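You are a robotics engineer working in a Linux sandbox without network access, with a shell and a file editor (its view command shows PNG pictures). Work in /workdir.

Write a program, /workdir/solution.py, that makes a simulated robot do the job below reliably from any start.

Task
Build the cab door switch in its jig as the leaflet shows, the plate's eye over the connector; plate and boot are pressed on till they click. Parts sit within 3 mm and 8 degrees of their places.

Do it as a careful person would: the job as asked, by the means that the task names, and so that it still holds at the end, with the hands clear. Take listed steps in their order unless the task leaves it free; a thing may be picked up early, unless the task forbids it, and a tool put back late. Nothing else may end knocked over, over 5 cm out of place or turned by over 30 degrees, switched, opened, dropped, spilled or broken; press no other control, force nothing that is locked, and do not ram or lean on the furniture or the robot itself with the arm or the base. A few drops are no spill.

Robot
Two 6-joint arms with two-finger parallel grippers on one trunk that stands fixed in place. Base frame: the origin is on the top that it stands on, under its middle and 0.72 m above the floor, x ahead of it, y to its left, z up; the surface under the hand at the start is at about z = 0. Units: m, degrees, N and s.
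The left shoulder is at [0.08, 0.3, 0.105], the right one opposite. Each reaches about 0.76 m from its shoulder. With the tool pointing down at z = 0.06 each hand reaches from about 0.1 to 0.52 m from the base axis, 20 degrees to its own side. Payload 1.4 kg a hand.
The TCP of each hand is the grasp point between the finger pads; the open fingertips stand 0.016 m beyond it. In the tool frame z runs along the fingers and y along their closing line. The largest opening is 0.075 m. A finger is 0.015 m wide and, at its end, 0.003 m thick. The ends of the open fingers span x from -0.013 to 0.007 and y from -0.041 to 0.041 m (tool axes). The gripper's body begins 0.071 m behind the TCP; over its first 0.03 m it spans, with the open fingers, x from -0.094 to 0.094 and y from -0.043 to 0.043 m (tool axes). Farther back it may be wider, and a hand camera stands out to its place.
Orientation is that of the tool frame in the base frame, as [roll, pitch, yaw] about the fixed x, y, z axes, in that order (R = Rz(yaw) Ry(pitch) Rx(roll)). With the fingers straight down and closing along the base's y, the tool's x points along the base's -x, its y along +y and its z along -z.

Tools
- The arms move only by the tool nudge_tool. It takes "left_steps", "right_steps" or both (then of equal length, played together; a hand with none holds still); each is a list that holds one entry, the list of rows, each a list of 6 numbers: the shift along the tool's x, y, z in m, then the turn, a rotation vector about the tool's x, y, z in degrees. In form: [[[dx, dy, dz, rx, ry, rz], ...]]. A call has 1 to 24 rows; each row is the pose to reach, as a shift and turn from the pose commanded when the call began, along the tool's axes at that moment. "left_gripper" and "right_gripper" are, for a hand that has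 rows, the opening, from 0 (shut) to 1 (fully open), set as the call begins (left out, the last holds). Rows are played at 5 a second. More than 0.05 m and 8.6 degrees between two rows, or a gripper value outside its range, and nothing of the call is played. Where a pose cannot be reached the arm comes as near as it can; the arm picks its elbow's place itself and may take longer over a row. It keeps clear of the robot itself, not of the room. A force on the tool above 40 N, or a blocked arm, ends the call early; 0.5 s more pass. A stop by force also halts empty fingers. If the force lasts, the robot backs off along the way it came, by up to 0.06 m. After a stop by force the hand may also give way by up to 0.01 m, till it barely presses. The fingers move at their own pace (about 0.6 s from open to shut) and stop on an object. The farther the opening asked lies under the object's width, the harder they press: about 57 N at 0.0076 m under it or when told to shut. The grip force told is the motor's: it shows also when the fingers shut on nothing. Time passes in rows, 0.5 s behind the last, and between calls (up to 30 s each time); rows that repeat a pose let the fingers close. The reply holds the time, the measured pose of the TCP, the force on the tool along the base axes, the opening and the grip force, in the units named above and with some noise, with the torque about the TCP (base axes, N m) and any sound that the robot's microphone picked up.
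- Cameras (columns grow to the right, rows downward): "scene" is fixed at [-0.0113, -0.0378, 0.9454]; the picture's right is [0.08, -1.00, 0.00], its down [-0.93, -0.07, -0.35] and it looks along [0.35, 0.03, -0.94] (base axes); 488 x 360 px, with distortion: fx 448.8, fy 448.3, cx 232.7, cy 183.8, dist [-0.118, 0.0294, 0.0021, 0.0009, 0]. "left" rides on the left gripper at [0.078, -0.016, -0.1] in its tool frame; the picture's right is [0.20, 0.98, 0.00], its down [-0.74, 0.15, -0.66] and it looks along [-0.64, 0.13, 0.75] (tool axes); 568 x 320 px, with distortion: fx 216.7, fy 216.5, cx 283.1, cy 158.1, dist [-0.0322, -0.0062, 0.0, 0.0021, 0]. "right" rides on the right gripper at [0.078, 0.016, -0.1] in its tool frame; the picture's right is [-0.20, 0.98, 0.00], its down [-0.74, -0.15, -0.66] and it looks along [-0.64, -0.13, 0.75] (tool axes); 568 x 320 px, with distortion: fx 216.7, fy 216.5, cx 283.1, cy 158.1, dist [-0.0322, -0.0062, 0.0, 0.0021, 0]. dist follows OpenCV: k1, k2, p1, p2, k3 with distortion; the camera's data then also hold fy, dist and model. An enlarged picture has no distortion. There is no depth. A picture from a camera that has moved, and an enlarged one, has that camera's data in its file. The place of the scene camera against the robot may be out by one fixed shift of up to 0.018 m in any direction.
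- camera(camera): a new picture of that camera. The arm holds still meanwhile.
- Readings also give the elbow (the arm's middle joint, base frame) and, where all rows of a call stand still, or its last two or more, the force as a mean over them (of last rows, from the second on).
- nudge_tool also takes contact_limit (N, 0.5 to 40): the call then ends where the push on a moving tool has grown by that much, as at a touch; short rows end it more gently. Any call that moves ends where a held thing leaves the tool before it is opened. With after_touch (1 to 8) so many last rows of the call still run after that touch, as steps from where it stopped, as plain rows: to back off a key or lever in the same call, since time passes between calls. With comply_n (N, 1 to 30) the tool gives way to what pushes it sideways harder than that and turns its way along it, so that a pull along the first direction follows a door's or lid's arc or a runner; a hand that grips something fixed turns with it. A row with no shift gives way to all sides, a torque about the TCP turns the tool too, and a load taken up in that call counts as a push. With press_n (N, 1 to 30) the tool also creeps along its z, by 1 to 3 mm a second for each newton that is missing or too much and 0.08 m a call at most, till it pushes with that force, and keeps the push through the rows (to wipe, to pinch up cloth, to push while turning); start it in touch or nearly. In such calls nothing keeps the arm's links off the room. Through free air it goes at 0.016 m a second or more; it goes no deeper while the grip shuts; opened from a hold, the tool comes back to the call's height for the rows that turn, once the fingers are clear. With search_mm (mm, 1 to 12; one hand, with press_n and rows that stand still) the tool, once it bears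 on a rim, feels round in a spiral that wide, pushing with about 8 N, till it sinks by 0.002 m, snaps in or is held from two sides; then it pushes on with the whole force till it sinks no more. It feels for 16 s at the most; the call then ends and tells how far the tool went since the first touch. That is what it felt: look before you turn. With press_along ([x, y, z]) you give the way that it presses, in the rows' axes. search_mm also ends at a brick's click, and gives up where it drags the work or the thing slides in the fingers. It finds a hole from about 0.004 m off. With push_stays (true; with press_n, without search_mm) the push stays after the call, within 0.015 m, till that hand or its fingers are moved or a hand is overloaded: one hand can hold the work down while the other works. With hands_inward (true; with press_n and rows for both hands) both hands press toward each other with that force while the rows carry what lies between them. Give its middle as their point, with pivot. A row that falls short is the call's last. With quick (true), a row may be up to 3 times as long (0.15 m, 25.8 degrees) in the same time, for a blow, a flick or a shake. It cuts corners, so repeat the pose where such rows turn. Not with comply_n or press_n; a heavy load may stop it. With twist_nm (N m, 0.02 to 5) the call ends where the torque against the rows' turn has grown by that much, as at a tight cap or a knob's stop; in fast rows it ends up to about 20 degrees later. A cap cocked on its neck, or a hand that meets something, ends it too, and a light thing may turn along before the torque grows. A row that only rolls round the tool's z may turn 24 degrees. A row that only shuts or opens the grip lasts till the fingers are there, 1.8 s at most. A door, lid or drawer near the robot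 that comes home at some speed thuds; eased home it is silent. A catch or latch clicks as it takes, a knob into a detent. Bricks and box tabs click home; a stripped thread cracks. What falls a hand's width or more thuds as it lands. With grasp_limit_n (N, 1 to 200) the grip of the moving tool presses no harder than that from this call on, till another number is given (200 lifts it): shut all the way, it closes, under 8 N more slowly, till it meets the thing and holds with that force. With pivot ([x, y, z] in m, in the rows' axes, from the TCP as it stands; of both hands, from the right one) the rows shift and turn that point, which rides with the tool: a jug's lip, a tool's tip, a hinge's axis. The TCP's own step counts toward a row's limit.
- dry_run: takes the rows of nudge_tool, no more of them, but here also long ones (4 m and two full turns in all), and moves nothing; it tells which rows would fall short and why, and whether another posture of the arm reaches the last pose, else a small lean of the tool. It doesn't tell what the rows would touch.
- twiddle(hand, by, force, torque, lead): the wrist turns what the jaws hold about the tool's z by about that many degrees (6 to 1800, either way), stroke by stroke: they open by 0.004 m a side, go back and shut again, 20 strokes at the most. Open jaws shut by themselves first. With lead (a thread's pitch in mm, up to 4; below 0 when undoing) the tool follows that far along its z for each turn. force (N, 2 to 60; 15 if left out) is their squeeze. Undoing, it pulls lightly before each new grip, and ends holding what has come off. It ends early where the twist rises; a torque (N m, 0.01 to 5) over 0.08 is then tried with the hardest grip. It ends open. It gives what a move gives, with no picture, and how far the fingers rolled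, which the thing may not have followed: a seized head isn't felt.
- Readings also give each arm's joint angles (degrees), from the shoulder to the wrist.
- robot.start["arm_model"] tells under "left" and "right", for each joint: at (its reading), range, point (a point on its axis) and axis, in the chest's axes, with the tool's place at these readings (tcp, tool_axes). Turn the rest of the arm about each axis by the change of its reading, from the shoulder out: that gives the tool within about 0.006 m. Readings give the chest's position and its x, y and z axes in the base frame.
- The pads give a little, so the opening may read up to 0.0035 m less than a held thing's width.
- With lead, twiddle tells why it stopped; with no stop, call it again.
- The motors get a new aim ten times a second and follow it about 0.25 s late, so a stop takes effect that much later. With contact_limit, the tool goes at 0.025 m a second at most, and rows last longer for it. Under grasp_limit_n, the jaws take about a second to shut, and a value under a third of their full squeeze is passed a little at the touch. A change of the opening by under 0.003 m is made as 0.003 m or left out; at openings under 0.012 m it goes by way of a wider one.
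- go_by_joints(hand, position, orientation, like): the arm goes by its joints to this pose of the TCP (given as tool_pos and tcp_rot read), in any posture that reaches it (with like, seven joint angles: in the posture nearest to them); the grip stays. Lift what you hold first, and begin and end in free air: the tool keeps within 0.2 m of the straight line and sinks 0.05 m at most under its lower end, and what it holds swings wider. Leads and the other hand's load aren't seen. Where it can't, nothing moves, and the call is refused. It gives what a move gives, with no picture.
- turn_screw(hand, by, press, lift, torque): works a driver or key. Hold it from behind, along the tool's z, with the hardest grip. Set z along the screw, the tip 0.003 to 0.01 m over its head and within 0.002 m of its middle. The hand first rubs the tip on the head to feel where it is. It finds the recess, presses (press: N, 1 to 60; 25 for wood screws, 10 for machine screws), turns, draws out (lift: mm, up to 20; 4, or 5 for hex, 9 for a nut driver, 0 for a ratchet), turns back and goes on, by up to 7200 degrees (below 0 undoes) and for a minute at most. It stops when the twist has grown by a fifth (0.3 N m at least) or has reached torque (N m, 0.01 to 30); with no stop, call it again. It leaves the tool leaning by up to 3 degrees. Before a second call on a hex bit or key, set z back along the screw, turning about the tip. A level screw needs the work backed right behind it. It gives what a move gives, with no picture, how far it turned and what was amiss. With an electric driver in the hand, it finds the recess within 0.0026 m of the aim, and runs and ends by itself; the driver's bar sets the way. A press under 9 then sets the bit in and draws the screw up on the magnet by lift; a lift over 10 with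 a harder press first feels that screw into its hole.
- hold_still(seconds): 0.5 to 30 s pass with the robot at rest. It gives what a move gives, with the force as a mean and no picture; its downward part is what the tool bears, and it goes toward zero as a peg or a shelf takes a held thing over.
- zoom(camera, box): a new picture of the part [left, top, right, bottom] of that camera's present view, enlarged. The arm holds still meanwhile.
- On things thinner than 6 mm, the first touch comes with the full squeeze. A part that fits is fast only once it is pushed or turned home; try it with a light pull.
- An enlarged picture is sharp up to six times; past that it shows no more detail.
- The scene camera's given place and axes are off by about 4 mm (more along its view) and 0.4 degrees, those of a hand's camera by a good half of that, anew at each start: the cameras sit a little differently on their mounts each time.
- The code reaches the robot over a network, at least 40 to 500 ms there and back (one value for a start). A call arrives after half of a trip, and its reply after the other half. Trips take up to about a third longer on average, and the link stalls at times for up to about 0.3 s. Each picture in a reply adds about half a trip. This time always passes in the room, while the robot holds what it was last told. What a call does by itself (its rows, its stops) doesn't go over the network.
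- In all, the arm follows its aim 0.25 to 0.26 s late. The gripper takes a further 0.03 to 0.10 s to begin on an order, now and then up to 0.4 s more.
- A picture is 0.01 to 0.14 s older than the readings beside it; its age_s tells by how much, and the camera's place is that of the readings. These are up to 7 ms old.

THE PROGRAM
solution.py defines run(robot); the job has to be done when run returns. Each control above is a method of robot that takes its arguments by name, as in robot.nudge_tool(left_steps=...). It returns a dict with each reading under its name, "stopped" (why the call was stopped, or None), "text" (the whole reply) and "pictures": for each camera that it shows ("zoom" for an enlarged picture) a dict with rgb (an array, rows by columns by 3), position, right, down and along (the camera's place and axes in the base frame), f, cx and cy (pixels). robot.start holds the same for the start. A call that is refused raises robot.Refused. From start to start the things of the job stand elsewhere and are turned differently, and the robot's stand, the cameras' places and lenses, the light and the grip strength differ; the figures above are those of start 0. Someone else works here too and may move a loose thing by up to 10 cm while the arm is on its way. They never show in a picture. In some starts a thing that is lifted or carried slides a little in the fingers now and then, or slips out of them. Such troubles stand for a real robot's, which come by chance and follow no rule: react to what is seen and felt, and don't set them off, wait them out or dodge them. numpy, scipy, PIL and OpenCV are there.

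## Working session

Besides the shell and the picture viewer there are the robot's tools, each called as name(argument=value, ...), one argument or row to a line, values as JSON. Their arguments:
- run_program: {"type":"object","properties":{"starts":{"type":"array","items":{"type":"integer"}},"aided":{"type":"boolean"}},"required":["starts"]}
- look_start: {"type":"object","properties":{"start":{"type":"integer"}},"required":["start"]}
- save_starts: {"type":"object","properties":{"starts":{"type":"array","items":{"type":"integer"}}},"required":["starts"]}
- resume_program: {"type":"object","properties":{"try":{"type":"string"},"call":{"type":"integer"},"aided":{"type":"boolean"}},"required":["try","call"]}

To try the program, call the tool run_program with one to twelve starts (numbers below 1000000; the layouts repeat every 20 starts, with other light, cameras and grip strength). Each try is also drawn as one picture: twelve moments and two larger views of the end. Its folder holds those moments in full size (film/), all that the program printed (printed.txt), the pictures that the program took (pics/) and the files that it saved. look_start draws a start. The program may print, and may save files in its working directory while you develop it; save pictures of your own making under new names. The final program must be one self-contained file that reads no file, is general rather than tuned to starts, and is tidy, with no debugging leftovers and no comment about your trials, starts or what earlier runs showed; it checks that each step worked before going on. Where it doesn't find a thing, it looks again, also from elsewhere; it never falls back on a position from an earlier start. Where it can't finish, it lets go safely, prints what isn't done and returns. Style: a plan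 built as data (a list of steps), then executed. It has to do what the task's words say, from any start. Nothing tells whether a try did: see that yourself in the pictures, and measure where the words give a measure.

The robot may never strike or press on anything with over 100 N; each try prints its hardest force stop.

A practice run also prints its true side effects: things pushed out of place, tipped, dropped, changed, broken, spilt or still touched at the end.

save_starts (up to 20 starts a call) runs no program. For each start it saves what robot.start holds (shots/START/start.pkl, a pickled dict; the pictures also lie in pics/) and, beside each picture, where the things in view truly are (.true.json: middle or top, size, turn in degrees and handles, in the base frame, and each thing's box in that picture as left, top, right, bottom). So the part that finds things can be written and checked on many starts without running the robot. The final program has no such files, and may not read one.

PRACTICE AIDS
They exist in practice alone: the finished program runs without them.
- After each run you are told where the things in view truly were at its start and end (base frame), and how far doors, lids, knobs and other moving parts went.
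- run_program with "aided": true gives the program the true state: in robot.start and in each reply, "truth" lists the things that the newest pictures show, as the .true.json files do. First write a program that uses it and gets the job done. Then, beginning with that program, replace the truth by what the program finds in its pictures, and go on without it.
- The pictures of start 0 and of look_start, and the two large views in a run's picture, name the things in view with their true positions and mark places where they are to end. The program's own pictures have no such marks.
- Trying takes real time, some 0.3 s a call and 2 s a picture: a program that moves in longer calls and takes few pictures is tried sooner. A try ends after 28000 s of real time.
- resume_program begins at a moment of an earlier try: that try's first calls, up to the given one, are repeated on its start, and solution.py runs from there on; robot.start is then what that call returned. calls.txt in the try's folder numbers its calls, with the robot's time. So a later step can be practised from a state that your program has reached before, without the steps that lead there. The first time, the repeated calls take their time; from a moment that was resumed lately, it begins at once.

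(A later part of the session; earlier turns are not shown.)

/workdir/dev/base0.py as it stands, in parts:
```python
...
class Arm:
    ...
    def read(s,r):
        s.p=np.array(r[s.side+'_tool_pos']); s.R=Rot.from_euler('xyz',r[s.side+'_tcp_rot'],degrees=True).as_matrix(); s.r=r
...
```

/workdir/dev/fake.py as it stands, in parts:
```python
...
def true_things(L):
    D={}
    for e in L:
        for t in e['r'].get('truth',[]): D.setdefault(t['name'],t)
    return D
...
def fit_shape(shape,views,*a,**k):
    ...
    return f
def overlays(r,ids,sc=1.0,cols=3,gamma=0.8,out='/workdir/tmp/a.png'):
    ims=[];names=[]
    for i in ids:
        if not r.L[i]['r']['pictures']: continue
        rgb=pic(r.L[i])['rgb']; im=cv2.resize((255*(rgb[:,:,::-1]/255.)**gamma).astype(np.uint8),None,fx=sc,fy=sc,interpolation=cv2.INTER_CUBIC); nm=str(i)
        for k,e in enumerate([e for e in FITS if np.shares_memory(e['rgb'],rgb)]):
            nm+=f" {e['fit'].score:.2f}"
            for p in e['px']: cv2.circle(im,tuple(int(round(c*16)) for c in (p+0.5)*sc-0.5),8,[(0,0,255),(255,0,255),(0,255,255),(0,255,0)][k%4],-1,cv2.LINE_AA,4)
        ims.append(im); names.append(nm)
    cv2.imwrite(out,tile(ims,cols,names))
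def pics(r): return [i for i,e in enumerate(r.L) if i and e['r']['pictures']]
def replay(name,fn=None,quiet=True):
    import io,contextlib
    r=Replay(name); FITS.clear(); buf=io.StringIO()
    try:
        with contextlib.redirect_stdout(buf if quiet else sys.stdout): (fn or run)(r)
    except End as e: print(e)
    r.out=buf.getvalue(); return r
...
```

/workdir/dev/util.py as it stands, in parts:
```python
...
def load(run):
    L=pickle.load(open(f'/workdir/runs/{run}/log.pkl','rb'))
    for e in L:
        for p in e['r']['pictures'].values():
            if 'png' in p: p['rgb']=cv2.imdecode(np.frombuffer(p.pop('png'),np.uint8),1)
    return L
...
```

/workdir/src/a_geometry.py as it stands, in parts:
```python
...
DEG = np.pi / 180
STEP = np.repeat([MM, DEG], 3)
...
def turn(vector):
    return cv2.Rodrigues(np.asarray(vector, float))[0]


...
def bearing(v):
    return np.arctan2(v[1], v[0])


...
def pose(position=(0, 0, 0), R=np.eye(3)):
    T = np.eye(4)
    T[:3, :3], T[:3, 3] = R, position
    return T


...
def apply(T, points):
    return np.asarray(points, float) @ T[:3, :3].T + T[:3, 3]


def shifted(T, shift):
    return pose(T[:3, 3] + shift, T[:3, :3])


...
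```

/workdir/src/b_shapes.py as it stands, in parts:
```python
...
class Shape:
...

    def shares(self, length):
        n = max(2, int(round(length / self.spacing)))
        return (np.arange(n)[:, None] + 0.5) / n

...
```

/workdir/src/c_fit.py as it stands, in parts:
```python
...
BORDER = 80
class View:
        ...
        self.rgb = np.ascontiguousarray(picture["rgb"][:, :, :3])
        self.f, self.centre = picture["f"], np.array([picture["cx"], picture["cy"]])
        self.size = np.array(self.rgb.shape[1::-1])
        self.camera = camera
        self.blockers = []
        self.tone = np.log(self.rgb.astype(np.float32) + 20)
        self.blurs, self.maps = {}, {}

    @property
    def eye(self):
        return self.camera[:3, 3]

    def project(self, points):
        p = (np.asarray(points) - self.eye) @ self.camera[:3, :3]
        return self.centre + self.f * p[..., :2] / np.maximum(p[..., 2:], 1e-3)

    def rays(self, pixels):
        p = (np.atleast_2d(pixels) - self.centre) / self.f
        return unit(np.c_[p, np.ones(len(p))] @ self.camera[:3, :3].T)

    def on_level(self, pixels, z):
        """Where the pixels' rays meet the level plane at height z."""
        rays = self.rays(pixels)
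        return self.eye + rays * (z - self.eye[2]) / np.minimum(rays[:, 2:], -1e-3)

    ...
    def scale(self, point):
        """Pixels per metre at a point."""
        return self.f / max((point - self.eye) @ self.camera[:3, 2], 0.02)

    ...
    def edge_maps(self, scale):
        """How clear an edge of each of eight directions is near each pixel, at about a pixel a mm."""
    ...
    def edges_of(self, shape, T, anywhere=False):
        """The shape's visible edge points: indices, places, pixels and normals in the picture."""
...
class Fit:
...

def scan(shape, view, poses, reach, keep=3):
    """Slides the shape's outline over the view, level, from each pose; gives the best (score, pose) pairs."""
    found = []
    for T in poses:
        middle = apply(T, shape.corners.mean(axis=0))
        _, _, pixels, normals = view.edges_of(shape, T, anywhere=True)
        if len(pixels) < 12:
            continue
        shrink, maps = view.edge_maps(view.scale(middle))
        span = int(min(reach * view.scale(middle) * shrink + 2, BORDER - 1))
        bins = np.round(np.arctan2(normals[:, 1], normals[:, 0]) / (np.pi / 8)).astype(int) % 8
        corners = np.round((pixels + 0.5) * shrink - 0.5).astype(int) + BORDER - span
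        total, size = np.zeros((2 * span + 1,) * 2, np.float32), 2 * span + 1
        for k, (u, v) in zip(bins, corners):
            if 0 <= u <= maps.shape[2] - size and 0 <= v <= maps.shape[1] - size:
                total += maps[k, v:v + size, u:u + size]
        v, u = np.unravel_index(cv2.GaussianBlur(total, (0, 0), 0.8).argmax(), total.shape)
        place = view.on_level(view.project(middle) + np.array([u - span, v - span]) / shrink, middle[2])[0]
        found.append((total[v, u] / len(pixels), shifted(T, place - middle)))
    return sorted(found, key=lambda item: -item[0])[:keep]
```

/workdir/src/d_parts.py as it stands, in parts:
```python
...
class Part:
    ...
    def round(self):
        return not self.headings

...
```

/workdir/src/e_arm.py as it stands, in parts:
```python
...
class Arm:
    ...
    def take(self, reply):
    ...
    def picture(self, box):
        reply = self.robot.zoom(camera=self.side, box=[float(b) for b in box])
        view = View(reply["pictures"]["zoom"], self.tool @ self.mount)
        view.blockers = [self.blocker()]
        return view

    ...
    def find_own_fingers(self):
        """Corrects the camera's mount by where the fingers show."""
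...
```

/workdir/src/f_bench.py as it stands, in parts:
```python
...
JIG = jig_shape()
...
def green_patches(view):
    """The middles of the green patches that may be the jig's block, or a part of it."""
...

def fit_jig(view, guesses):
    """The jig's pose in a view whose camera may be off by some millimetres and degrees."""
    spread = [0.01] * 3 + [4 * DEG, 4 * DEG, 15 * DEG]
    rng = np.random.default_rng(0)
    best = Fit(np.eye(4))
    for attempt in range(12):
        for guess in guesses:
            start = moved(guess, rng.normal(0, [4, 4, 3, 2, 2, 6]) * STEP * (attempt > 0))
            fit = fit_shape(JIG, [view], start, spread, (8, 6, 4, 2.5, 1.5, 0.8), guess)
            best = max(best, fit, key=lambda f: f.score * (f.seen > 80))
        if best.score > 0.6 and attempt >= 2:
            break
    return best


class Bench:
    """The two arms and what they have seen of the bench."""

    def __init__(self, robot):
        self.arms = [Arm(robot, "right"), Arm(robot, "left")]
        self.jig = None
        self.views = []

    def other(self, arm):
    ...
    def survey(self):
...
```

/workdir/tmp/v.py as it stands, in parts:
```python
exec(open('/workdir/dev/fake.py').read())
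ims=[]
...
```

run_program(
  starts=[111,113,114,115,116,117,118,119],
  aided=true,
)

```text
start 111: the program ran to its end; ended at 78 s after 41 calls; force stops 0; side effects: none; picture: runs/015_start111/film.png
truly, at the start (base frame, m): brown switch housing middle [0.157, -0.163, 0.018], turned -129.0 degrees; coil spring middle [0.345, -0.048, 0.013], turned 171.0 degrees; white plunger middle [0.283, 0.194, 0.015], turned -152.0 degrees; steel switch plate middle [0.228, -0.019, 0.01], turned 111.0 degrees; black rubber boot middle [0.351, -0.12, 0.011], turned -136.0 degrees; boot tip middle [0.338, 0.26, 0.018], slid to 0.0 (shut 0.0, open 0.004); boot tip middle [0.328, 0.33, 0.018], slid to 0.0 (shut 0.0, open 0.004); grey switch cover middle [0.351, 0.256, 0.008], turned -16.0 degrees; grey switch cover middle [0.342, 0.331, 0.008], turned 6.0 degrees; red thumb screw middle [0.368, 0.44, 0.024], turned -90.0 degrees; grey switch cover middle [0.241, 0.258, 0.008], turned 11.0 degrees; red thumb screw middle [0.368, 0.48, 0.024], turned -90.0 degrees; small kit board middle [0.288, 0.145, 0.011], turned -90.0 degrees; screw holder middle [0.368, 0.5, 0.008], turned -90.0 degrees; red thumb screw middle [0.368, 0.52, 0.024], turned -90.0 degrees; leaflet middle [0.537, 0.5, 0.133], turned -90.0 degrees
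truly, at the end (base frame, m): brown switch housing middle [0.157, -0.163, 0.018], turned -129.0 degrees; coil spring middle [0.345, -0.048, 0.013], turned 171.0 degrees; white plunger middle [0.283, 0.194, 0.015], turned -152.0 degrees; steel switch plate middle [0.228, -0.019, 0.01], turned 111.0 degrees; black rubber boot middle [0.351, -0.12, 0.011], turned -136.0 degrees; grey switch cover middle [0.241, 0.258, 0.008], turned 11.0 degrees; boot tip middle [0.328, 0.33, 0.018], slid to 0.0 (shut 0.0, open 0.004); boot tip middle [0.338, 0.26, 0.018], slid to 0.0 (shut 0.0, open 0.004); grey switch cover middle [0.342, 0.331, 0.008], turned 6.0 degrees; grey switch cover middle [0.351, 0.256, 0.008], turned -16.0 degrees; red thumb screw middle [0.368, 0.44, 0.024], turned -90.0 degrees; small kit board middle [0.288, 0.145, 0.011], turned -90.0 degrees; red thumb screw middle [0.368, 0.48, 0.024], turned -90.0 degrees; screw holder middle [0.368, 0.5, 0.008], turned -90.0 degrees; red thumb screw middle [0.368, 0.52, 0.024], turned -90.0 degrees; leaflet middle [0.537, 0.5, 0.133], turned -90.0 degrees
truly, parts that move: boot tip slides from 0 (shut) to 4 (open) mm: 0 at the start, 0 to 0 on the way, 0 at the end
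True True False False False jig [ 0.2569  0.0165 -0.    ] -89.67863166192217 [array([-0. , -0.2,  0.4,  3.1,  1.1,  0.8]), array([0., 0., 0., 0., 0., 0.])]
calls 42 pics 24 cpu 3 True

start 113: the program ran to its end; ended at 75 s after 41 calls; force stops 0; side effects: none; picture: runs/015_start113/film.png
truly, at the start (base frame, m): brown switch housing middle [0.187, -0.074, 0.018], turned 124.0 degrees; coil spring middle [0.278, -0.008, 0.013], turned 36.0 degrees; white plunger middle [0.228, -0.13, 0.015], turned 38.0 degrees; steel switch plate middle [0.273, 0.237, 0.006], turned 113.0 degrees; black rubber boot middle [0.289, 0.057, 0.011], turned -8.0 degrees; boot tip middle [0.256, 0.288, 0.018], slid to 0.0 (shut 0.0, open 0.004); grey switch cover middle [0.268, 0.283, 0.008], turned -22.0 degrees; boot tip middle [0.278, 0.38, 0.018], slid to 0.0 (shut 0.0, open 0.004); grey switch cover middle [0.292, 0.381, 0.008], turned 6.0 degrees; grey switch cover middle [0.191, 0.308, 0.008], turned 11.0 degrees; grey switch cover middle [0.182, 0.373, 0.008], turned -10.0 degrees; small kit board middle [0.195, 0.179, 0.011], turned -96.0 degrees; red thumb screw middle [0.318, 0.49, 0.024], turned -90.0 degrees; red thumb screw middle [0.318, 0.53, 0.024], turned -90.0 degrees; screw holder middle [0.318, 0.55, 0.008], turned -90.0 degrees; leaflet middle [0.445, -0.048, 0.133], turned -82.0 degrees
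truly, at the end (base frame, m): brown switch housing middle [0.187, -0.074, 0.018], turned 124.0 degrees; coil spring middle [0.278, -0.008, 0.013], turned 36.0 degrees; white plunger middle [0.228, -0.13, 0.015], turned 38.0 degrees; steel switch plate middle [0.273, 0.237, 0.006], turned 113.0 degrees; black rubber boot middle [0.289, 0.057, 0.011], turned -8.0 degrees; boot tip middle [0.256, 0.288, 0.018], slid to 0.0 (shut 0.0, open 0.004); grey switch cover middle [0.268, 0.283, 0.008], turned -22.0 degrees; grey switch cover middle [0.191, 0.308, 0.008], turned 11.0 degrees; boot tip middle [0.278, 0.38, 0.018], slid to 0.0 (shut 0.0, open 0.004); grey switch cover middle [0.292, 0.381, 0.008], turned 6.0 degrees; grey switch cover middle [0.182, 0.373, 0.008], turned -10.0 degrees; small kit board middle [0.195, 0.179, 0.011], turned -96.0 degrees; red thumb screw middle [0.318, 0.49, 0.024], turned -90.0 degrees; red thumb screw middle [0.318, 0.53, 0.024], turned -90.0 degrees; screw holder middle [0.318, 0.55, 0.008], turned -90.0 degrees; red thumb screw middle [0.318, 0.57, 0.024], turned -90.0 degrees
truly, parts that move: boot tip slides from 0 (shut) to 4 (open) mm: 0 at the start, 0 to 0 on the way, 0 at the end
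True True True True True jig [0.2097 0.0661 0.    ] -90.83265214245526 [array([ 0.4,  0.6, -0.6,  1.3,  0.1, -2. ]), array([ 1.8, -0.7,  0.7,  0.5,  1.2, -0.6])]
calls 42 pics 24 cpu 2 True

start 114: the program ran to its end; ended at 75 s after 40 calls; force stops 0; side effects: none; picture: runs/015_start114/film.png
truly, at the start (base frame, m): brown switch housing middle [0.159, -0.106, 0.018], turned 60.0 degrees; coil spring middle [0.252, 0.0, 0.023], turned -90.0 degrees; white plunger middle [0.1, 0.099, 0.015], turned 118.0 degrees; steel switch plate middle [0.106, 0.011, 0.006], turned -147.0 degrees; black rubber boot middle [0.233, -0.105, 0.011], turned -44.0 degrees; boot tip middle [0.288, 0.26, 0.018], slid to 0.0 (shut 0.0, open 0.004); grey switch cover middle [0.301, 0.256, 0.008], turned -16.0 degrees; boot tip middle [0.278, 0.33, 0.018], slid to 0.0 (shut 0.0, open 0.004); grey switch cover middle [0.292, 0.331, 0.008], turned 6.0 degrees; small kit board middle [0.238, 0.145, 0.011], turned -90.0 degrees; leaflet middle [0.406, -0.102, 0.133], turned -90.0 degrees; red thumb screw middle [0.318, 0.44, 0.024], turned -90.0 degrees; grey switch cover middle [0.182, 0.323, 0.008], turned -10.0 degrees; boot tip middle [0.168, 0.325, 0.018], slid to 0.0 (shut 0.0, open 0.004); red thumb screw middle [0.318, 0.48, 0.024], turned -90.0 degrees; leaflet middle [0.487, 0.5, 0.133], turned -90.0 degrees
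truly, at the end (base frame, m): brown switch housing middle [0.159, -0.106, 0.018], turned 60.0 degrees; coil spring middle [0.252, 0.0, 0.023], turned -90.0 degrees; white plunger middle [0.1, 0.099, 0.015], turned 118.0 degrees; steel switch plate middle [0.106, 0.011, 0.006], turned -147.0 degrees; black rubber boot middle [0.233, -0.105, 0.011], turned -44.0 degrees; boot tip middle [0.278, 0.33, 0.018], slid to 0.0 (shut 0.0, open 0.004); boot tip middle [0.288, 0.26, 0.018], slid to 0.0 (shut 0.0, open 0.004); grey switch cover middle [0.292, 0.331, 0.008], turned 6.0 degrees; boot tip middle [0.168, 0.325, 0.018], slid to 0.0 (shut 0.0, open 0.004); grey switch cover middle [0.182, 0.323, 0.008], turned -10.0 degrees; grey switch cover middle [0.301, 0.256, 0.008], turned -16.0 degrees; grey switch cover middle [0.191, 0.258, 0.008], turned 11.0 degrees; red thumb screw middle [0.318, 0.44, 0.024], turned -90.0 degrees; small kit board middle [0.238, 0.145, 0.011], turned -90.0 degrees; red thumb screw middle [0.318, 0.48, 0.024], turned -90.0 degrees; screw holder middle [0.318, 0.5, 0.008], turned -90.0 degrees
truly, parts that move: boot tip slides from 0 (shut) to 4 (open) mm: 0 at the start, 0 to 0 on the way, 0 at the end
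True True True True True jig [ 0.2106  0.0149 -0.    ] -91.30127457702748 [array([ 0.2,  0.1,  0.9,  1. ,  0.4, -0.8]), array([ 0.8, -0.2,  0. ,  1.9,  1.5, -1.8])]
calls 41 pics 24 cpu 2 True

start 115: the program ran to its end; ended at 85 s after 44 calls; force stops 0; side effects: none; picture: runs/015_start115/film.png
truly, at the start (base frame, m): brown switch housing middle [0.227, 0.099, 0.018], turned -75.0 degrees; coil spring middle [0.207, 0.04, 0.013], turned 28.0 degrees; white plunger middle [0.402, 0.021, 0.015], turned -163.0 degrees; steel switch plate middle [0.406, -0.046, 0.006], turned 94.0 degrees; black rubber boot middle [0.302, -0.092, 0.011], turned 58.0 degrees; boot tip middle [0.388, 0.26, 0.018], slid to 0.0 (shut 0.0, open 0.004); boot tip middle [0.378, 0.33, 0.018], slid to 0.0 (shut 0.0, open 0.004); grey switch cover middle [0.401, 0.256, 0.008], turned -16.0 degrees; grey switch cover middle [0.392, 0.331, 0.008], turned 6.0 degrees; grey switch cover middle [0.291, 0.258, 0.008], turned 11.0 degrees; grey switch cover middle [0.282, 0.323, 0.008], turned -10.0 degrees; red thumb screw middle [0.418, 0.44, 0.024], turned -90.0 degrees; small kit board middle [0.338, 0.145, 0.011], turned -90.0 degrees; red thumb screw middle [0.418, 0.48, 0.024], turned -90.0 degrees; screw holder middle [0.418, 0.5, 0.008], turned -90.0 degrees; red thumb screw middle [0.418, 0.52, 0.024], turned -90.0 degrees
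truly, at the end (base frame, m): brown switch housing middle [0.227, 0.099, 0.018], turned -75.0 degrees; coil spring middle [0.207, 0.04, 0.013], turned 28.0 degrees; white plunger middle [0.402, 0.021, 0.015], turned -163.0 degrees; steel switch plate middle [0.406, -0.046, 0.006], turned 94.0 degrees; black rubber boot middle [0.302, -0.092, 0.011], turned 58.0 degrees; grey switch cover middle [0.282, 0.323, 0.008], turned -10.0 degrees; grey switch cover middle [0.291, 0.258, 0.008], turned 11.0 degrees; boot tip middle [0.378, 0.33, 0.018], slid to 0.0 (shut 0.0, open 0.004); boot tip middle [0.388, 0.26, 0.018], slid to 0.0 (shut 0.0, open 0.004); grey switch cover middle [0.392, 0.331, 0.008], turned 6.0 degrees; grey switch cover middle [0.401, 0.256, 0.008], turned -16.0 degrees; small kit board middle [0.338, 0.145, 0.011], turned -90.0 degrees; red thumb screw middle [0.418, 0.44, 0.024], turned -90.0 degrees; red thumb screw middle [0.418, 0.48, 0.024], turned -90.0 degrees; screw holder middle [0.418, 0.5, 0.008], turned -90.0 degrees; red thumb screw middle [0.418, 0.52, 0.024], turned -90.0 degrees
truly, parts that move: boot tip slides from 0 (shut) to 4 (open) mm: 0 at the start, 0 to 0 on the way, 0 at the end
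True True False False False jig [ 0.3006  0.0135 -0.    ] -90.6202996621151 [array([ 0. , -0.3,  1.7,  3.2,  0.7, -2.2]), array([0., 0., 0., 0., 0., 0.])]
calls 45 pics 26 cpu 5 True

start 116: the program ran to its end; ended at 77 s after 41 calls; force stops 0; side effects: none; picture: runs/015_start116/film.png
truly, at the start (base frame, m): brown switch housing middle [0.187, -0.143, 0.018], turned -101.0 degrees; coil spring middle [0.245, -0.128, 0.013], turned -120.0 degrees; white plunger middle [0.226, 0.004, 0.015], turned -22.0 degrees; steel switch plate middle [0.368, 0.181, 0.006], turned -131.0 degrees; black rubber boot middle [0.384, -0.01, 0.011], turned -52.0 degrees; boot tip middle [0.378, 0.28, 0.018], slid to 0.0 (shut 0.0, open 0.004); grey switch cover middle [0.392, 0.281, 0.008], turned 6.0 degrees; boot tip middle [0.403, 0.231, 0.018], slid to 0.0 (shut 0.0, open 0.004); red thumb screw middle [0.418, 0.39, 0.024], turned -90.0 degrees; grey switch cover middle [0.416, 0.226, 0.008], turned -22.0 degrees; red thumb screw middle [0.418, 0.43, 0.024], turned -90.0 degrees; grey switch cover middle [0.282, 0.273, 0.008], turned -10.0 degrees; grey switch cover middle [0.291, 0.208, 0.008], turned 11.0 degrees; screw holder middle [0.418, 0.45, 0.008], turned -90.0 degrees; red thumb screw middle [0.418, 0.47, 0.024], turned -90.0 degrees; small kit board middle [0.342, 0.122, 0.011], turned -96.0 degrees
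truly, at the end (base frame, m): brown switch housing middle [0.187, -0.143, 0.018], turned -101.0 degrees; coil spring middle [0.245, -0.128, 0.013], turned -120.0 degrees; white plunger middle [0.226, 0.004, 0.015], turned -22.0 degrees; steel switch plate middle [0.368, 0.181, 0.006], turned -131.0 degrees; black rubber boot middle [0.384, -0.01, 0.011], turned -52.0 degrees; grey switch cover middle [0.282, 0.273, 0.008], turned -10.0 degrees; grey switch cover middle [0.291, 0.208, 0.008], turned 11.0 degrees; boot tip middle [0.378, 0.28, 0.018], slid to 0.0 (shut 0.0, open 0.004); grey switch cover middle [0.392, 0.281, 0.008], turned 6.0 degrees; boot tip middle [0.403, 0.231, 0.018], slid to 0.0 (shut 0.0, open 0.004); red thumb screw middle [0.418, 0.39, 0.024], turned -90.0 degrees; grey switch cover middle [0.416, 0.226, 0.008], turned -22.0 degrees; red thumb screw middle [0.418, 0.43, 0.024], turned -90.0 degrees; small kit board middle [0.342, 0.122, 0.011], turned -96.0 degrees; screw holder middle [0.418, 0.45, 0.008], turned -90.0 degrees; red thumb screw middle [0.418, 0.47, 0.024], turned -90.0 degrees
truly, parts that move: boot tip slides from 0 (shut) to 4 (open) mm: 0 at the start, 0 to 0 on the way, 0 at the end
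True True True True True jig [ 0.3209 -0.0311 -0.    ] -90.32570792572002 [array([ 0.7,  0.6, -0.9, -0. ,  2. ,  4.1]), array([ 0.9,  0.4, -0.6, -0.1,  3.9, -0.3])]
calls 42 pics 24 cpu 2 True

start 117: the program ran to its end; ended at 74 s after 41 calls; force stops 0; side effects: none; picture: runs/015_start117/film.png
truly, at the start (base frame, m): brown switch housing middle [0.443, -0.083, 0.018], turned 110.0 degrees; coil spring middle [0.446, 0.207, 0.013], turned 52.0 degrees; white plunger middle [0.329, -0.077, 0.015], turned 20.0 degrees; steel switch plate middle [0.226, 0.161, 0.006], turned 63.0 degrees; black rubber boot middle [0.242, 0.035, 0.011], turned -25.0 degrees; boot tip middle [0.388, 0.31, 0.018], slid to 0.0 (shut 0.0, open 0.004); grey switch cover middle [0.401, 0.306, 0.008], turned -16.0 degrees; boot tip middle [0.378, 0.38, 0.018], slid to 0.0 (shut 0.0, open 0.004); grey switch cover middle [0.392, 0.381, 0.008], turned 6.0 degrees; boot tip middle [0.278, 0.305, 0.018], slid to 0.0 (shut 0.0, open 0.004); grey switch cover middle [0.291, 0.308, 0.008], turned 11.0 degrees; small kit board middle [0.338, 0.195, 0.011], turned -90.0 degrees; grey switch cover middle [0.282, 0.373, 0.008], turned -10.0 degrees; boot tip middle [0.268, 0.375, 0.018], slid to 0.0 (shut 0.0, open 0.004); red thumb screw middle [0.418, 0.49, 0.024], turned -90.0 degrees; red thumb screw middle [0.418, 0.53, 0.024], turned -90.0 degrees
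truly, at the end (base frame, m): brown switch housing middle [0.443, -0.083, 0.018], turned 110.0 degrees; coil spring middle [0.446, 0.207, 0.013], turned 52.0 degrees; white plunger middle [0.329, -0.077, 0.015], turned 20.0 degrees; steel switch plate middle [0.226, 0.161, 0.006], turned 63.0 degrees; black rubber boot middle [0.242, 0.035, 0.011], turned -25.0 degrees; grey switch cover middle [0.291, 0.308, 0.008], turned 11.0 degrees; boot tip middle [0.268, 0.375, 0.018], slid to 0.0 (shut 0.0, open 0.004); grey switch cover middle [0.282, 0.373, 0.008], turned -10.0 degrees; boot tip middle [0.388, 0.31, 0.018], slid to 0.0 (shut 0.0, open 0.004); boot tip middle [0.378, 0.38, 0.018], slid to 0.0 (shut 0.0, open 0.004); small kit board middle [0.338, 0.195, 0.011], turned -90.0 degrees; grey switch cover middle [0.401, 0.306, 0.008], turned -16.0 degrees; grey switch cover middle [0.392, 0.381, 0.008], turned 6.0 degrees; red thumb screw middle [0.418, 0.49, 0.024], turned -90.0 degrees; red thumb screw middle [0.418, 0.53, 0.024], turned -90.0 degrees; screw holder middle [0.418, 0.55, 0.008], turned -90.0 degrees
truly, parts that move: boot tip slides from 0 (shut) to 4 (open) mm: 0 at the start, 0 to 0 on the way, 0 at the end
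True True False False False jig [0.3331 0.066  0.    ] -90.40467288782949 [array([ 0. ,  0.4, -1.3, -2.3,  0.7,  1. ]), array([0., 0., 0., 0., 0., 0.])]
calls 42 pics 24 cpu 3 True

start 118: the program ran to its end; ended at 75 s after 41 calls; force stops 0; side effects: none; picture: runs/015_start118/film.png
truly, at the start (base frame, m): brown switch housing middle [0.14, -0.025, 0.018], turned -141.0 degrees; coil spring middle [0.254, 0.259, 0.013], turned 91.0 degrees; white plunger middle [0.308, -0.038, 0.015], turned -96.0 degrees; steel switch plate middle [0.196, 0.061, 0.006], turned -158.0 degrees; black rubber boot middle [0.267, -0.117, 0.011], turned -5.0 degrees; boot tip middle [0.338, 0.31, 0.018], slid to 0.0 (shut 0.0, open 0.004); grey switch cover middle [0.351, 0.306, 0.008], turned -16.0 degrees; boot tip middle [0.328, 0.38, 0.018], slid to 0.0 (shut 0.0, open 0.004); grey switch cover middle [0.342, 0.381, 0.008], turned 6.0 degrees; small kit board middle [0.288, 0.195, 0.011], turned -90.0 degrees; grey switch cover middle [0.241, 0.308, 0.008], turned 11.0 degrees; grey switch cover middle [0.232, 0.373, 0.008], turned -10.0 degrees; red thumb screw middle [0.368, 0.49, 0.024], turned -90.0 degrees; red thumb screw middle [0.368, 0.53, 0.024], turned -90.0 degrees; screw holder middle [0.368, 0.55, 0.008], turned -90.0 degrees; red thumb screw middle [0.368, 0.57, 0.024], turned -90.0 degrees
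truly, at the end (base frame, m): brown switch housing middle [0.14, -0.025, 0.018], turned -141.0 degrees; coil spring middle [0.254, 0.259, 0.013], turned 91.0 degrees; white plunger middle [0.308, -0.038, 0.015], turned -96.0 degrees; steel switch plate middle [0.196, 0.061, 0.006], turned -158.0 degrees; black rubber boot middle [0.267, -0.117, 0.011], turned -5.0 degrees; grey switch cover middle [0.241, 0.308, 0.008], turned 11.0 degrees; grey switch cover middle [0.232, 0.373, 0.008], turned -10.0 degrees; boot tip middle [0.338, 0.31, 0.018], slid to 0.0 (shut 0.0, open 0.004); boot tip middle [0.328, 0.38, 0.018], slid to 0.0 (shut 0.0, open 0.004); grey switch cover middle [0.351, 0.306, 0.008], turned -16.0 degrees; small kit board middle [0.288, 0.195, 0.011], turned -90.0 degrees; grey switch cover middle [0.342, 0.381, 0.008], turned 6.0 degrees; red thumb screw middle [0.368, 0.49, 0.024], turned -90.0 degrees; red thumb screw middle [0.368, 0.53, 0.024], turned -90.0 degrees; screw holder middle [0.368, 0.55, 0.008], turned -90.0 degrees; red thumb screw middle [0.368, 0.57, 0.024], turned -90.0 degrees
truly, parts that move: boot tip slides from 0 (shut) to 4 (open) mm: 0 at the start, 0 to 0 on the way, 0 at the end
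True True True True True jig [0.2732 0.0658 0.    ] -90.4614219174028 [array([-0.4, -0. ,  0.2, -0.6,  0.7,  4. ]), array([ 1.2, -0.6,  0. , -1.7,  1.5, -0.7])]
calls 42 pics 24 cpu 2 True

start 119: the program ran to its end; ended at 80 s after 42 calls; force stops 0; side effects: none; picture: runs/015_start119/film.png
truly, at the start (base frame, m): brown switch housing middle [0.301, 0.081, 0.018], turned 7.0 degrees; coil spring middle [0.397, 0.099, 0.023], turned 20.0 degrees; white plunger middle [0.391, -0.045, 0.015], turned 87.0 degrees; steel switch plate middle [0.283, 0.151, 0.006], turned -136.0 degrees; black rubber boot middle [0.31, -0.154, 0.011], turned -70.0 degrees; boot tip middle [0.378, 0.28, 0.018], slid to 0.0 (shut 0.0, open 0.004); grey switch cover middle [0.392, 0.281, 0.008], turned 6.0 degrees; red thumb screw middle [0.418, 0.39, 0.024], turned -90.0 degrees; boot tip middle [0.325, 0.198, 0.018], slid to 0.0 (shut 0.0, open 0.004); grey switch cover middle [0.339, 0.196, 0.008], turned -9.0 degrees; red thumb screw middle [0.418, 0.43, 0.024], turned -90.0 degrees; grey switch cover middle [0.282, 0.273, 0.008], turned -10.0 degrees; screw holder middle [0.418, 0.45, 0.008], turned -90.0 degrees; red thumb screw middle [0.418, 0.47, 0.024], turned -90.0 degrees; grey switch cover middle [0.23, 0.185, 0.008], turned 18.0 degrees; leaflet middle [0.587, 0.45, 0.133], turned -90.0 degrees
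truly, at the end (base frame, m): brown switch housing middle [0.301, 0.081, 0.018], turned 7.0 degrees; coil spring middle [0.397, 0.099, 0.023], turned 20.0 degrees; white plunger middle [0.391, -0.045, 0.015], turned 87.0 degrees; steel switch plate middle [0.283, 0.151, 0.006], turned -136.0 degrees; black rubber boot middle [0.31, -0.154, 0.011], turned -70.0 degrees; grey switch cover middle [0.282, 0.273, 0.008], turned -10.0 degrees; grey switch cover middle [0.23, 0.185, 0.008], turned 18.0 degrees; boot tip middle [0.325, 0.198, 0.018], slid to 0.0 (shut 0.0, open 0.004); boot tip middle [0.378, 0.28, 0.018], slid to 0.0 (shut 0.0, open 0.004); grey switch cover middle [0.339, 0.196, 0.008], turned -9.0 degrees; grey switch cover middle [0.392, 0.281, 0.008], turned 6.0 degrees; red thumb screw middle [0.418, 0.39, 0.024], turned -90.0 degrees; red thumb screw middle [0.418, 0.43, 0.024], turned -90.0 degrees; screw holder middle [0.418, 0.45, 0.008], turned -90.0 degrees; red thumb screw middle [0.418, 0.47, 0.024], turned -90.0 degrees; small kit board middle [0.401, 0.083, 0.011], turned -84.0 degrees
truly, parts that move: boot tip slides from 0 (shut) to 4 (open) mm: 0 at the start, 0 to 0 on the way, 0 at the end
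True True True True True jig [ 0.3329 -0.0311 -0.    ] -89.21204274268761 [array([ 1.3, -0.1, -0.9, -3.6,  1.4, -0.5]), array([-2.5,  0.9, -0.7,  0.3, -1.7,  2.3])]
calls 43 pics 24 cpu 2 True
```

```bash
cd /workdir && cat > tmp/k.py <<'E'
exec(open('/workdir/dev/fake.py').read())
ims=[]
for name in ('014_start103','014_start107','014_start109'):
    B=[]
    def f(r): b=Bench(r); B.append(b); b.survey()
    r=replay(name,f); ids=pics(r)[-7:]
    overlays(r,ids[:2]+ids[-3:],0.68,5); ims.append(cv2.imread('tmp/a.png'))
cv2.imwrite('tmp/a.png',np.vstack(ims))
E
python3 tmp/k.py
```

```text
(no output)
```

View /workdir/tmp/a.png

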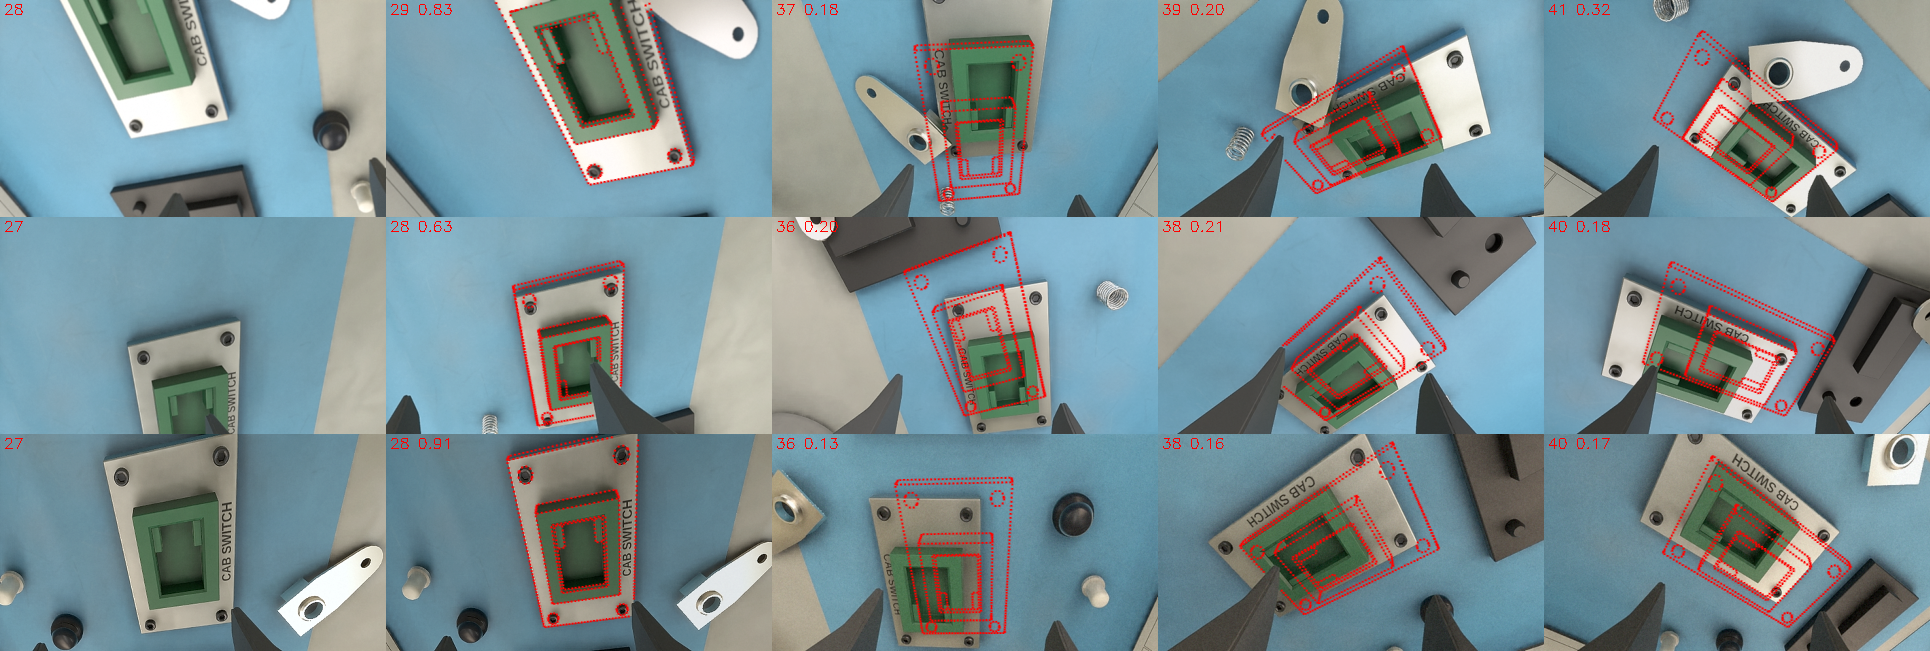

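```bash
cd /workdir && python3 - <<'E'
s=open('src/c_fit.py').read()
i=s.index('\ndef scan(')
s=s[:i].rstrip('\n')+'''


def scan(shape, view, poses, reach, keep=3):
    """Slides the shape's outline over the view, level, from each pose; gives the best (score, pose) pairs."""
    found = []
    for T in poses:
        middle = apply(T, shape.middle)
        _, _, pixels, normals = view.edges_of(shape, T, anywhere=True)
        if len(pixels) < 12:
            continue
        shrink, maps = view.edge_maps(view.scale(middle))
        span = int(min(reach * view.scale(middle) * shrink + 2, BORDER - 1))
        windows = np.lib.stride_tricks.sliding_window_view(maps, (2 * span + 1,) * 2, axis=(1, 2))
        bins = np.round(np.arctan2(normals[:, 1], normals[:, 0]) / (np.pi / 8)).astype(int) % 8
        u, v = (np.round((pixels + 0.5) * shrink - 0.5).astype(int) + BORDER - span).T
        near = (u >= 0) & (u < windows.shape[2]) & (v >= 0) & (v < windows.shape[1])
        total = windows[bins[near], v[near], u[near]].sum(axis=0)
        v, u = np.unravel_index(cv2.GaussianBlur(total, (0, 0), 0.8).argmax(), total.shape)
        place = view.on_level(view.project(middle) + np.array([u - span, v - span]) / shrink, middle[2])[0]
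        found.append((total[v, u] / len(pixels), shifted(T, place - middle)))
    return sorted(found, key=lambda item: -item[0])[:keep]
'''
open('src/c_fit.py','w').write(s)
s=open('src/b_shapes.py').read()
s=s.replace('''    def shares(self''','''    @property
    def middle(self):
        return (self.corners.min(axis=0) + self.corners.max(axis=0)) / 2

    def shares(self''')
open('src/b_shapes.py','w').write(s)
s=open('src/f_bench.py').read()
i=s.index('def fit_jig'); j=s.index('class Bench')
s=s[:i]+'''def fit_jig(view, guess, reach=0.05):
    """The jig's pose in a view whose camera may be off by some centimetres and degrees."""
    spread = np.array([10, 10, 10, 4, 4, 10]) * STEP
    starts = scan(JIG, view, [guess @ pose(R=turn(a * DEG * Z)) for a in range(-9, 10, 3)], reach)
    fits = [fit_shape(JIG, [view], T, spread, (6, 4, 3, 2, 1.2, 0.7)) for _, T in starts]
    return max(fits + [Fit(guess)], key=lambda fit: fit.score * min(fit.seen, 200))


'''+s[j:]
open('src/f_bench.py','w').write(s)
E
cat > dev/data.py <<'E'
exec(open('/workdir/dev/fake.py').read())
RUNS=['013_start0']+[f'014_start{s}' for s in range(101,111)]+['015_start111','013_start12']+[f'015_start{s}' for s in range(113,120)]
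class Feed:
    def __init__(s,L): s.L=L; s.start=L[0]['r']; s.i=0
    def zoom(s,**kw): return s.L[s.i]['r']
def gather(name,cls=None):
    "bench with fingers found; lists of (arm,joints,view) for sweeps and jig looks"
    L=load(name); f=Feed(L); b=(cls or Bench)(f); sweeps=[]; looks=[]; n=0
    for i,e in enumerate(L):
        f.i=i
        if e['tag']!='zoom': 
            for a in b.arms: a.take(e['r'])
            continue
        n+=1
        if n>(21 if name!='015_start115' else 23): break
        arm=b.arms[e['kw']['camera']=='left']; box=e['kw']['box']
        if not arm.knows_fingers: arm.knows_fingers=arm.find_own_fingers(); continue
        (sweeps if len(sweeps)<12 else looks).append((arm,arm.joints,arm.picture(box)))
    return b,sweeps,looks,true_things(L[:i])
E
cat > tmp/k.py <<'E'
exec(open('/workdir/dev/data.py').read())
import time
out={}
for name in RUNS:
    t=time.process_time(); b,S,K,D=gather(name)
    c=[(fit_jig(v,T@pose(R=turn(k*np.pi*Z)),0.02),n) for n,(a,q,v) in enumerate(S) for T in green_patches(v) for k in (0,1)]
    c.sort(key=lambda e:-e[0].score*min(e[0].seen,300)); J=c[0][0].pose; J=pose(J[:3,3]*[1,1,0],turn(bearing(J[:3,0])*Z))
    txt=' '.join(f'{f.score:.2f}/{f.seen}/{bearing(f.pose[:3,0])/DEG:.0f}' for f,n in c[:4])
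    fits=[(fit_jig(v,J),fit_jig(v,J@pose(R=turn(np.pi*Z)))) for a,q,v in K]
    print(name[9:],txt,'|',' '.join(f'{f.score:.2f}>{g.score:.2f}' for f,g in fits),round(time.process_time()-t,1))
E
python3 tmp/k.py
```

```text
0 0.76/504/-93 0.75/542/-89 0.62/544/91 0.56/513/87 | 0.81>0.63 0.78>0.59 0.83>0.60 0.80>0.45 0.79>0.65 0.80>0.61 0.79>0.59 3.9
101 0.70/582/-90 0.51/574/90 0.34/361/179 0.26/367/2 | 0.86>0.71 0.88>0.67 0.86>0.67 0.79>0.56 0.80>0.53 0.76>0.55 0.78>0.55 3.3
102 0.76/477/-92 0.76/505/-92 0.76/392/-88 0.72/338/-88 | 0.85>0.67 0.86>0.67 0.82>0.61 0.84>0.61 0.78>0.63 0.75>0.60 0.80>0.59 4.7
103 0.70/531/-90 0.63/366/-91 0.59/511/90 0.54/367/89 | 0.85>0.52 0.82>0.70 0.81>0.61 0.74>0.57 0.60>0.65 0.80>0.56 0.46>0.64 3.2
104 0.75/572/-91 0.56/575/89 0.28/447/177 0.16/408/11 | 0.79>0.65 0.77>0.62 0.83>0.61 0.79>0.63 0.83>0.66 0.83>0.61 0.82>0.59 3.1
105 0.82/444/-88 0.80/445/-89 0.71/462/91 0.68/444/92 | 0.71>0.59 0.70>0.58 0.71>0.61 0.73>0.48 0.69>0.46 0.64>0.43 0.76>0.61 3.6
106 0.80/578/-89 0.53/577/93 | 0.78>0.47 0.79>0.60 0.81>0.59 0.84>0.46 0.83>0.54 0.81>0.59 0.83>0.48 3.2
107 0.78/521/-91 0.55/519/89 0.37/294/178 0.36/293/-2 | 0.76>0.32 0.39>0.42 0.77>0.35 0.83>0.59 0.86>0.55 0.78>0.44 0.75>0.46 3.2
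108 0.81/544/-85 0.80/394/-85 0.66/544/95 0.65/402/96 | 0.83>0.69 0.84>0.68 0.81>0.64 0.82>0.58 0.81>0.48 0.71>0.48 0.79>0.57 3.7
109 0.86/381/-91 0.79/526/-90 0.69/387/89 0.64/526/90 | 0.90>0.58 0.91>0.57 0.84>0.55 0.82>0.45 0.80>0.60 0.79>0.65 0.80>0.59 4.1
110 0.75/583/-93 0.59/580/87 0.35/337/-2 0.17/519/178 | 0.74>0.59 0.74>0.58 0.79>0.59 0.76>0.41 0.82>0.67 0.74>0.53 0.81>0.58 3.4
111 0.76/499/-89 0.73/305/-89 0.71/420/-89 0.68/307/-89 | 0.74>0.57 0.74>0.59 0.72>0.55 0.78>0.50 0.77>0.62 0.79>0.63 0.74>0.58 3.7
12 0.87/477/-91 0.84/345/-90 0.83/268/-90 0.70/347/89 | 0.84>0.63 0.82>0.62 0.75>0.57 0.79>0.56 0.79>0.50 0.72>0.53 0.80>0.57 5.4
113 0.81/502/-88 0.76/261/-88 0.64/502/92 0.63/271/92 | 0.85>0.66 0.86>0.66 0.73>0.57 0.81>0.59 0.81>0.57 0.79>0.63 0.76>0.57 3.4
114 0.76/443/-89 0.76/365/-92 0.53/440/91 0.53/369/88 | 0.85>0.66 0.83>0.60 0.76>0.57 0.82>0.41 0.74>0.60 0.74>0.58 0.76>0.54 4.0
115 0.75/434/-93 0.59/428/87 0.29/465/178 0.29/461/-2 | 0.46>0.43 0.79>0.38 0.40>0.62 0.43>0.60 0.83>0.62 0.88>0.60 0.79>0.61 0.81>0.48 0.80>0.48 4.2
116 0.67/561/-87 0.55/562/93 0.29/507/-178 0.28/508/2 | 0.73>0.58 0.73>0.57 0.76>0.57 0.80>0.64 0.74>0.46 0.76>0.40 0.79>0.59 4.1
117 0.89/589/-97 0.70/589/83 0.36/444/-0 0.35/426/-180 | 0.78>0.49 0.77>0.53 0.79>0.59 0.76>0.56 0.82>0.64 0.83>0.59 0.77>0.57 3.9
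118 0.87/289/-88 0.82/529/-89 0.79/356/-89 0.86/269/-88 | 0.77>0.64 0.80>0.61 0.84>0.62 0.80>0.58 0.85>0.70 0.81>0.60 0.87>0.64 4.8
119 0.72/595/-91 0.52/590/90 0.30/353/178 0.25/420/-2 | 0.75>0.61 0.75>0.58 0.78>0.58 0.75>0.47 0.81>0.57 0.80>0.58 0.81>0.60 3.3
```

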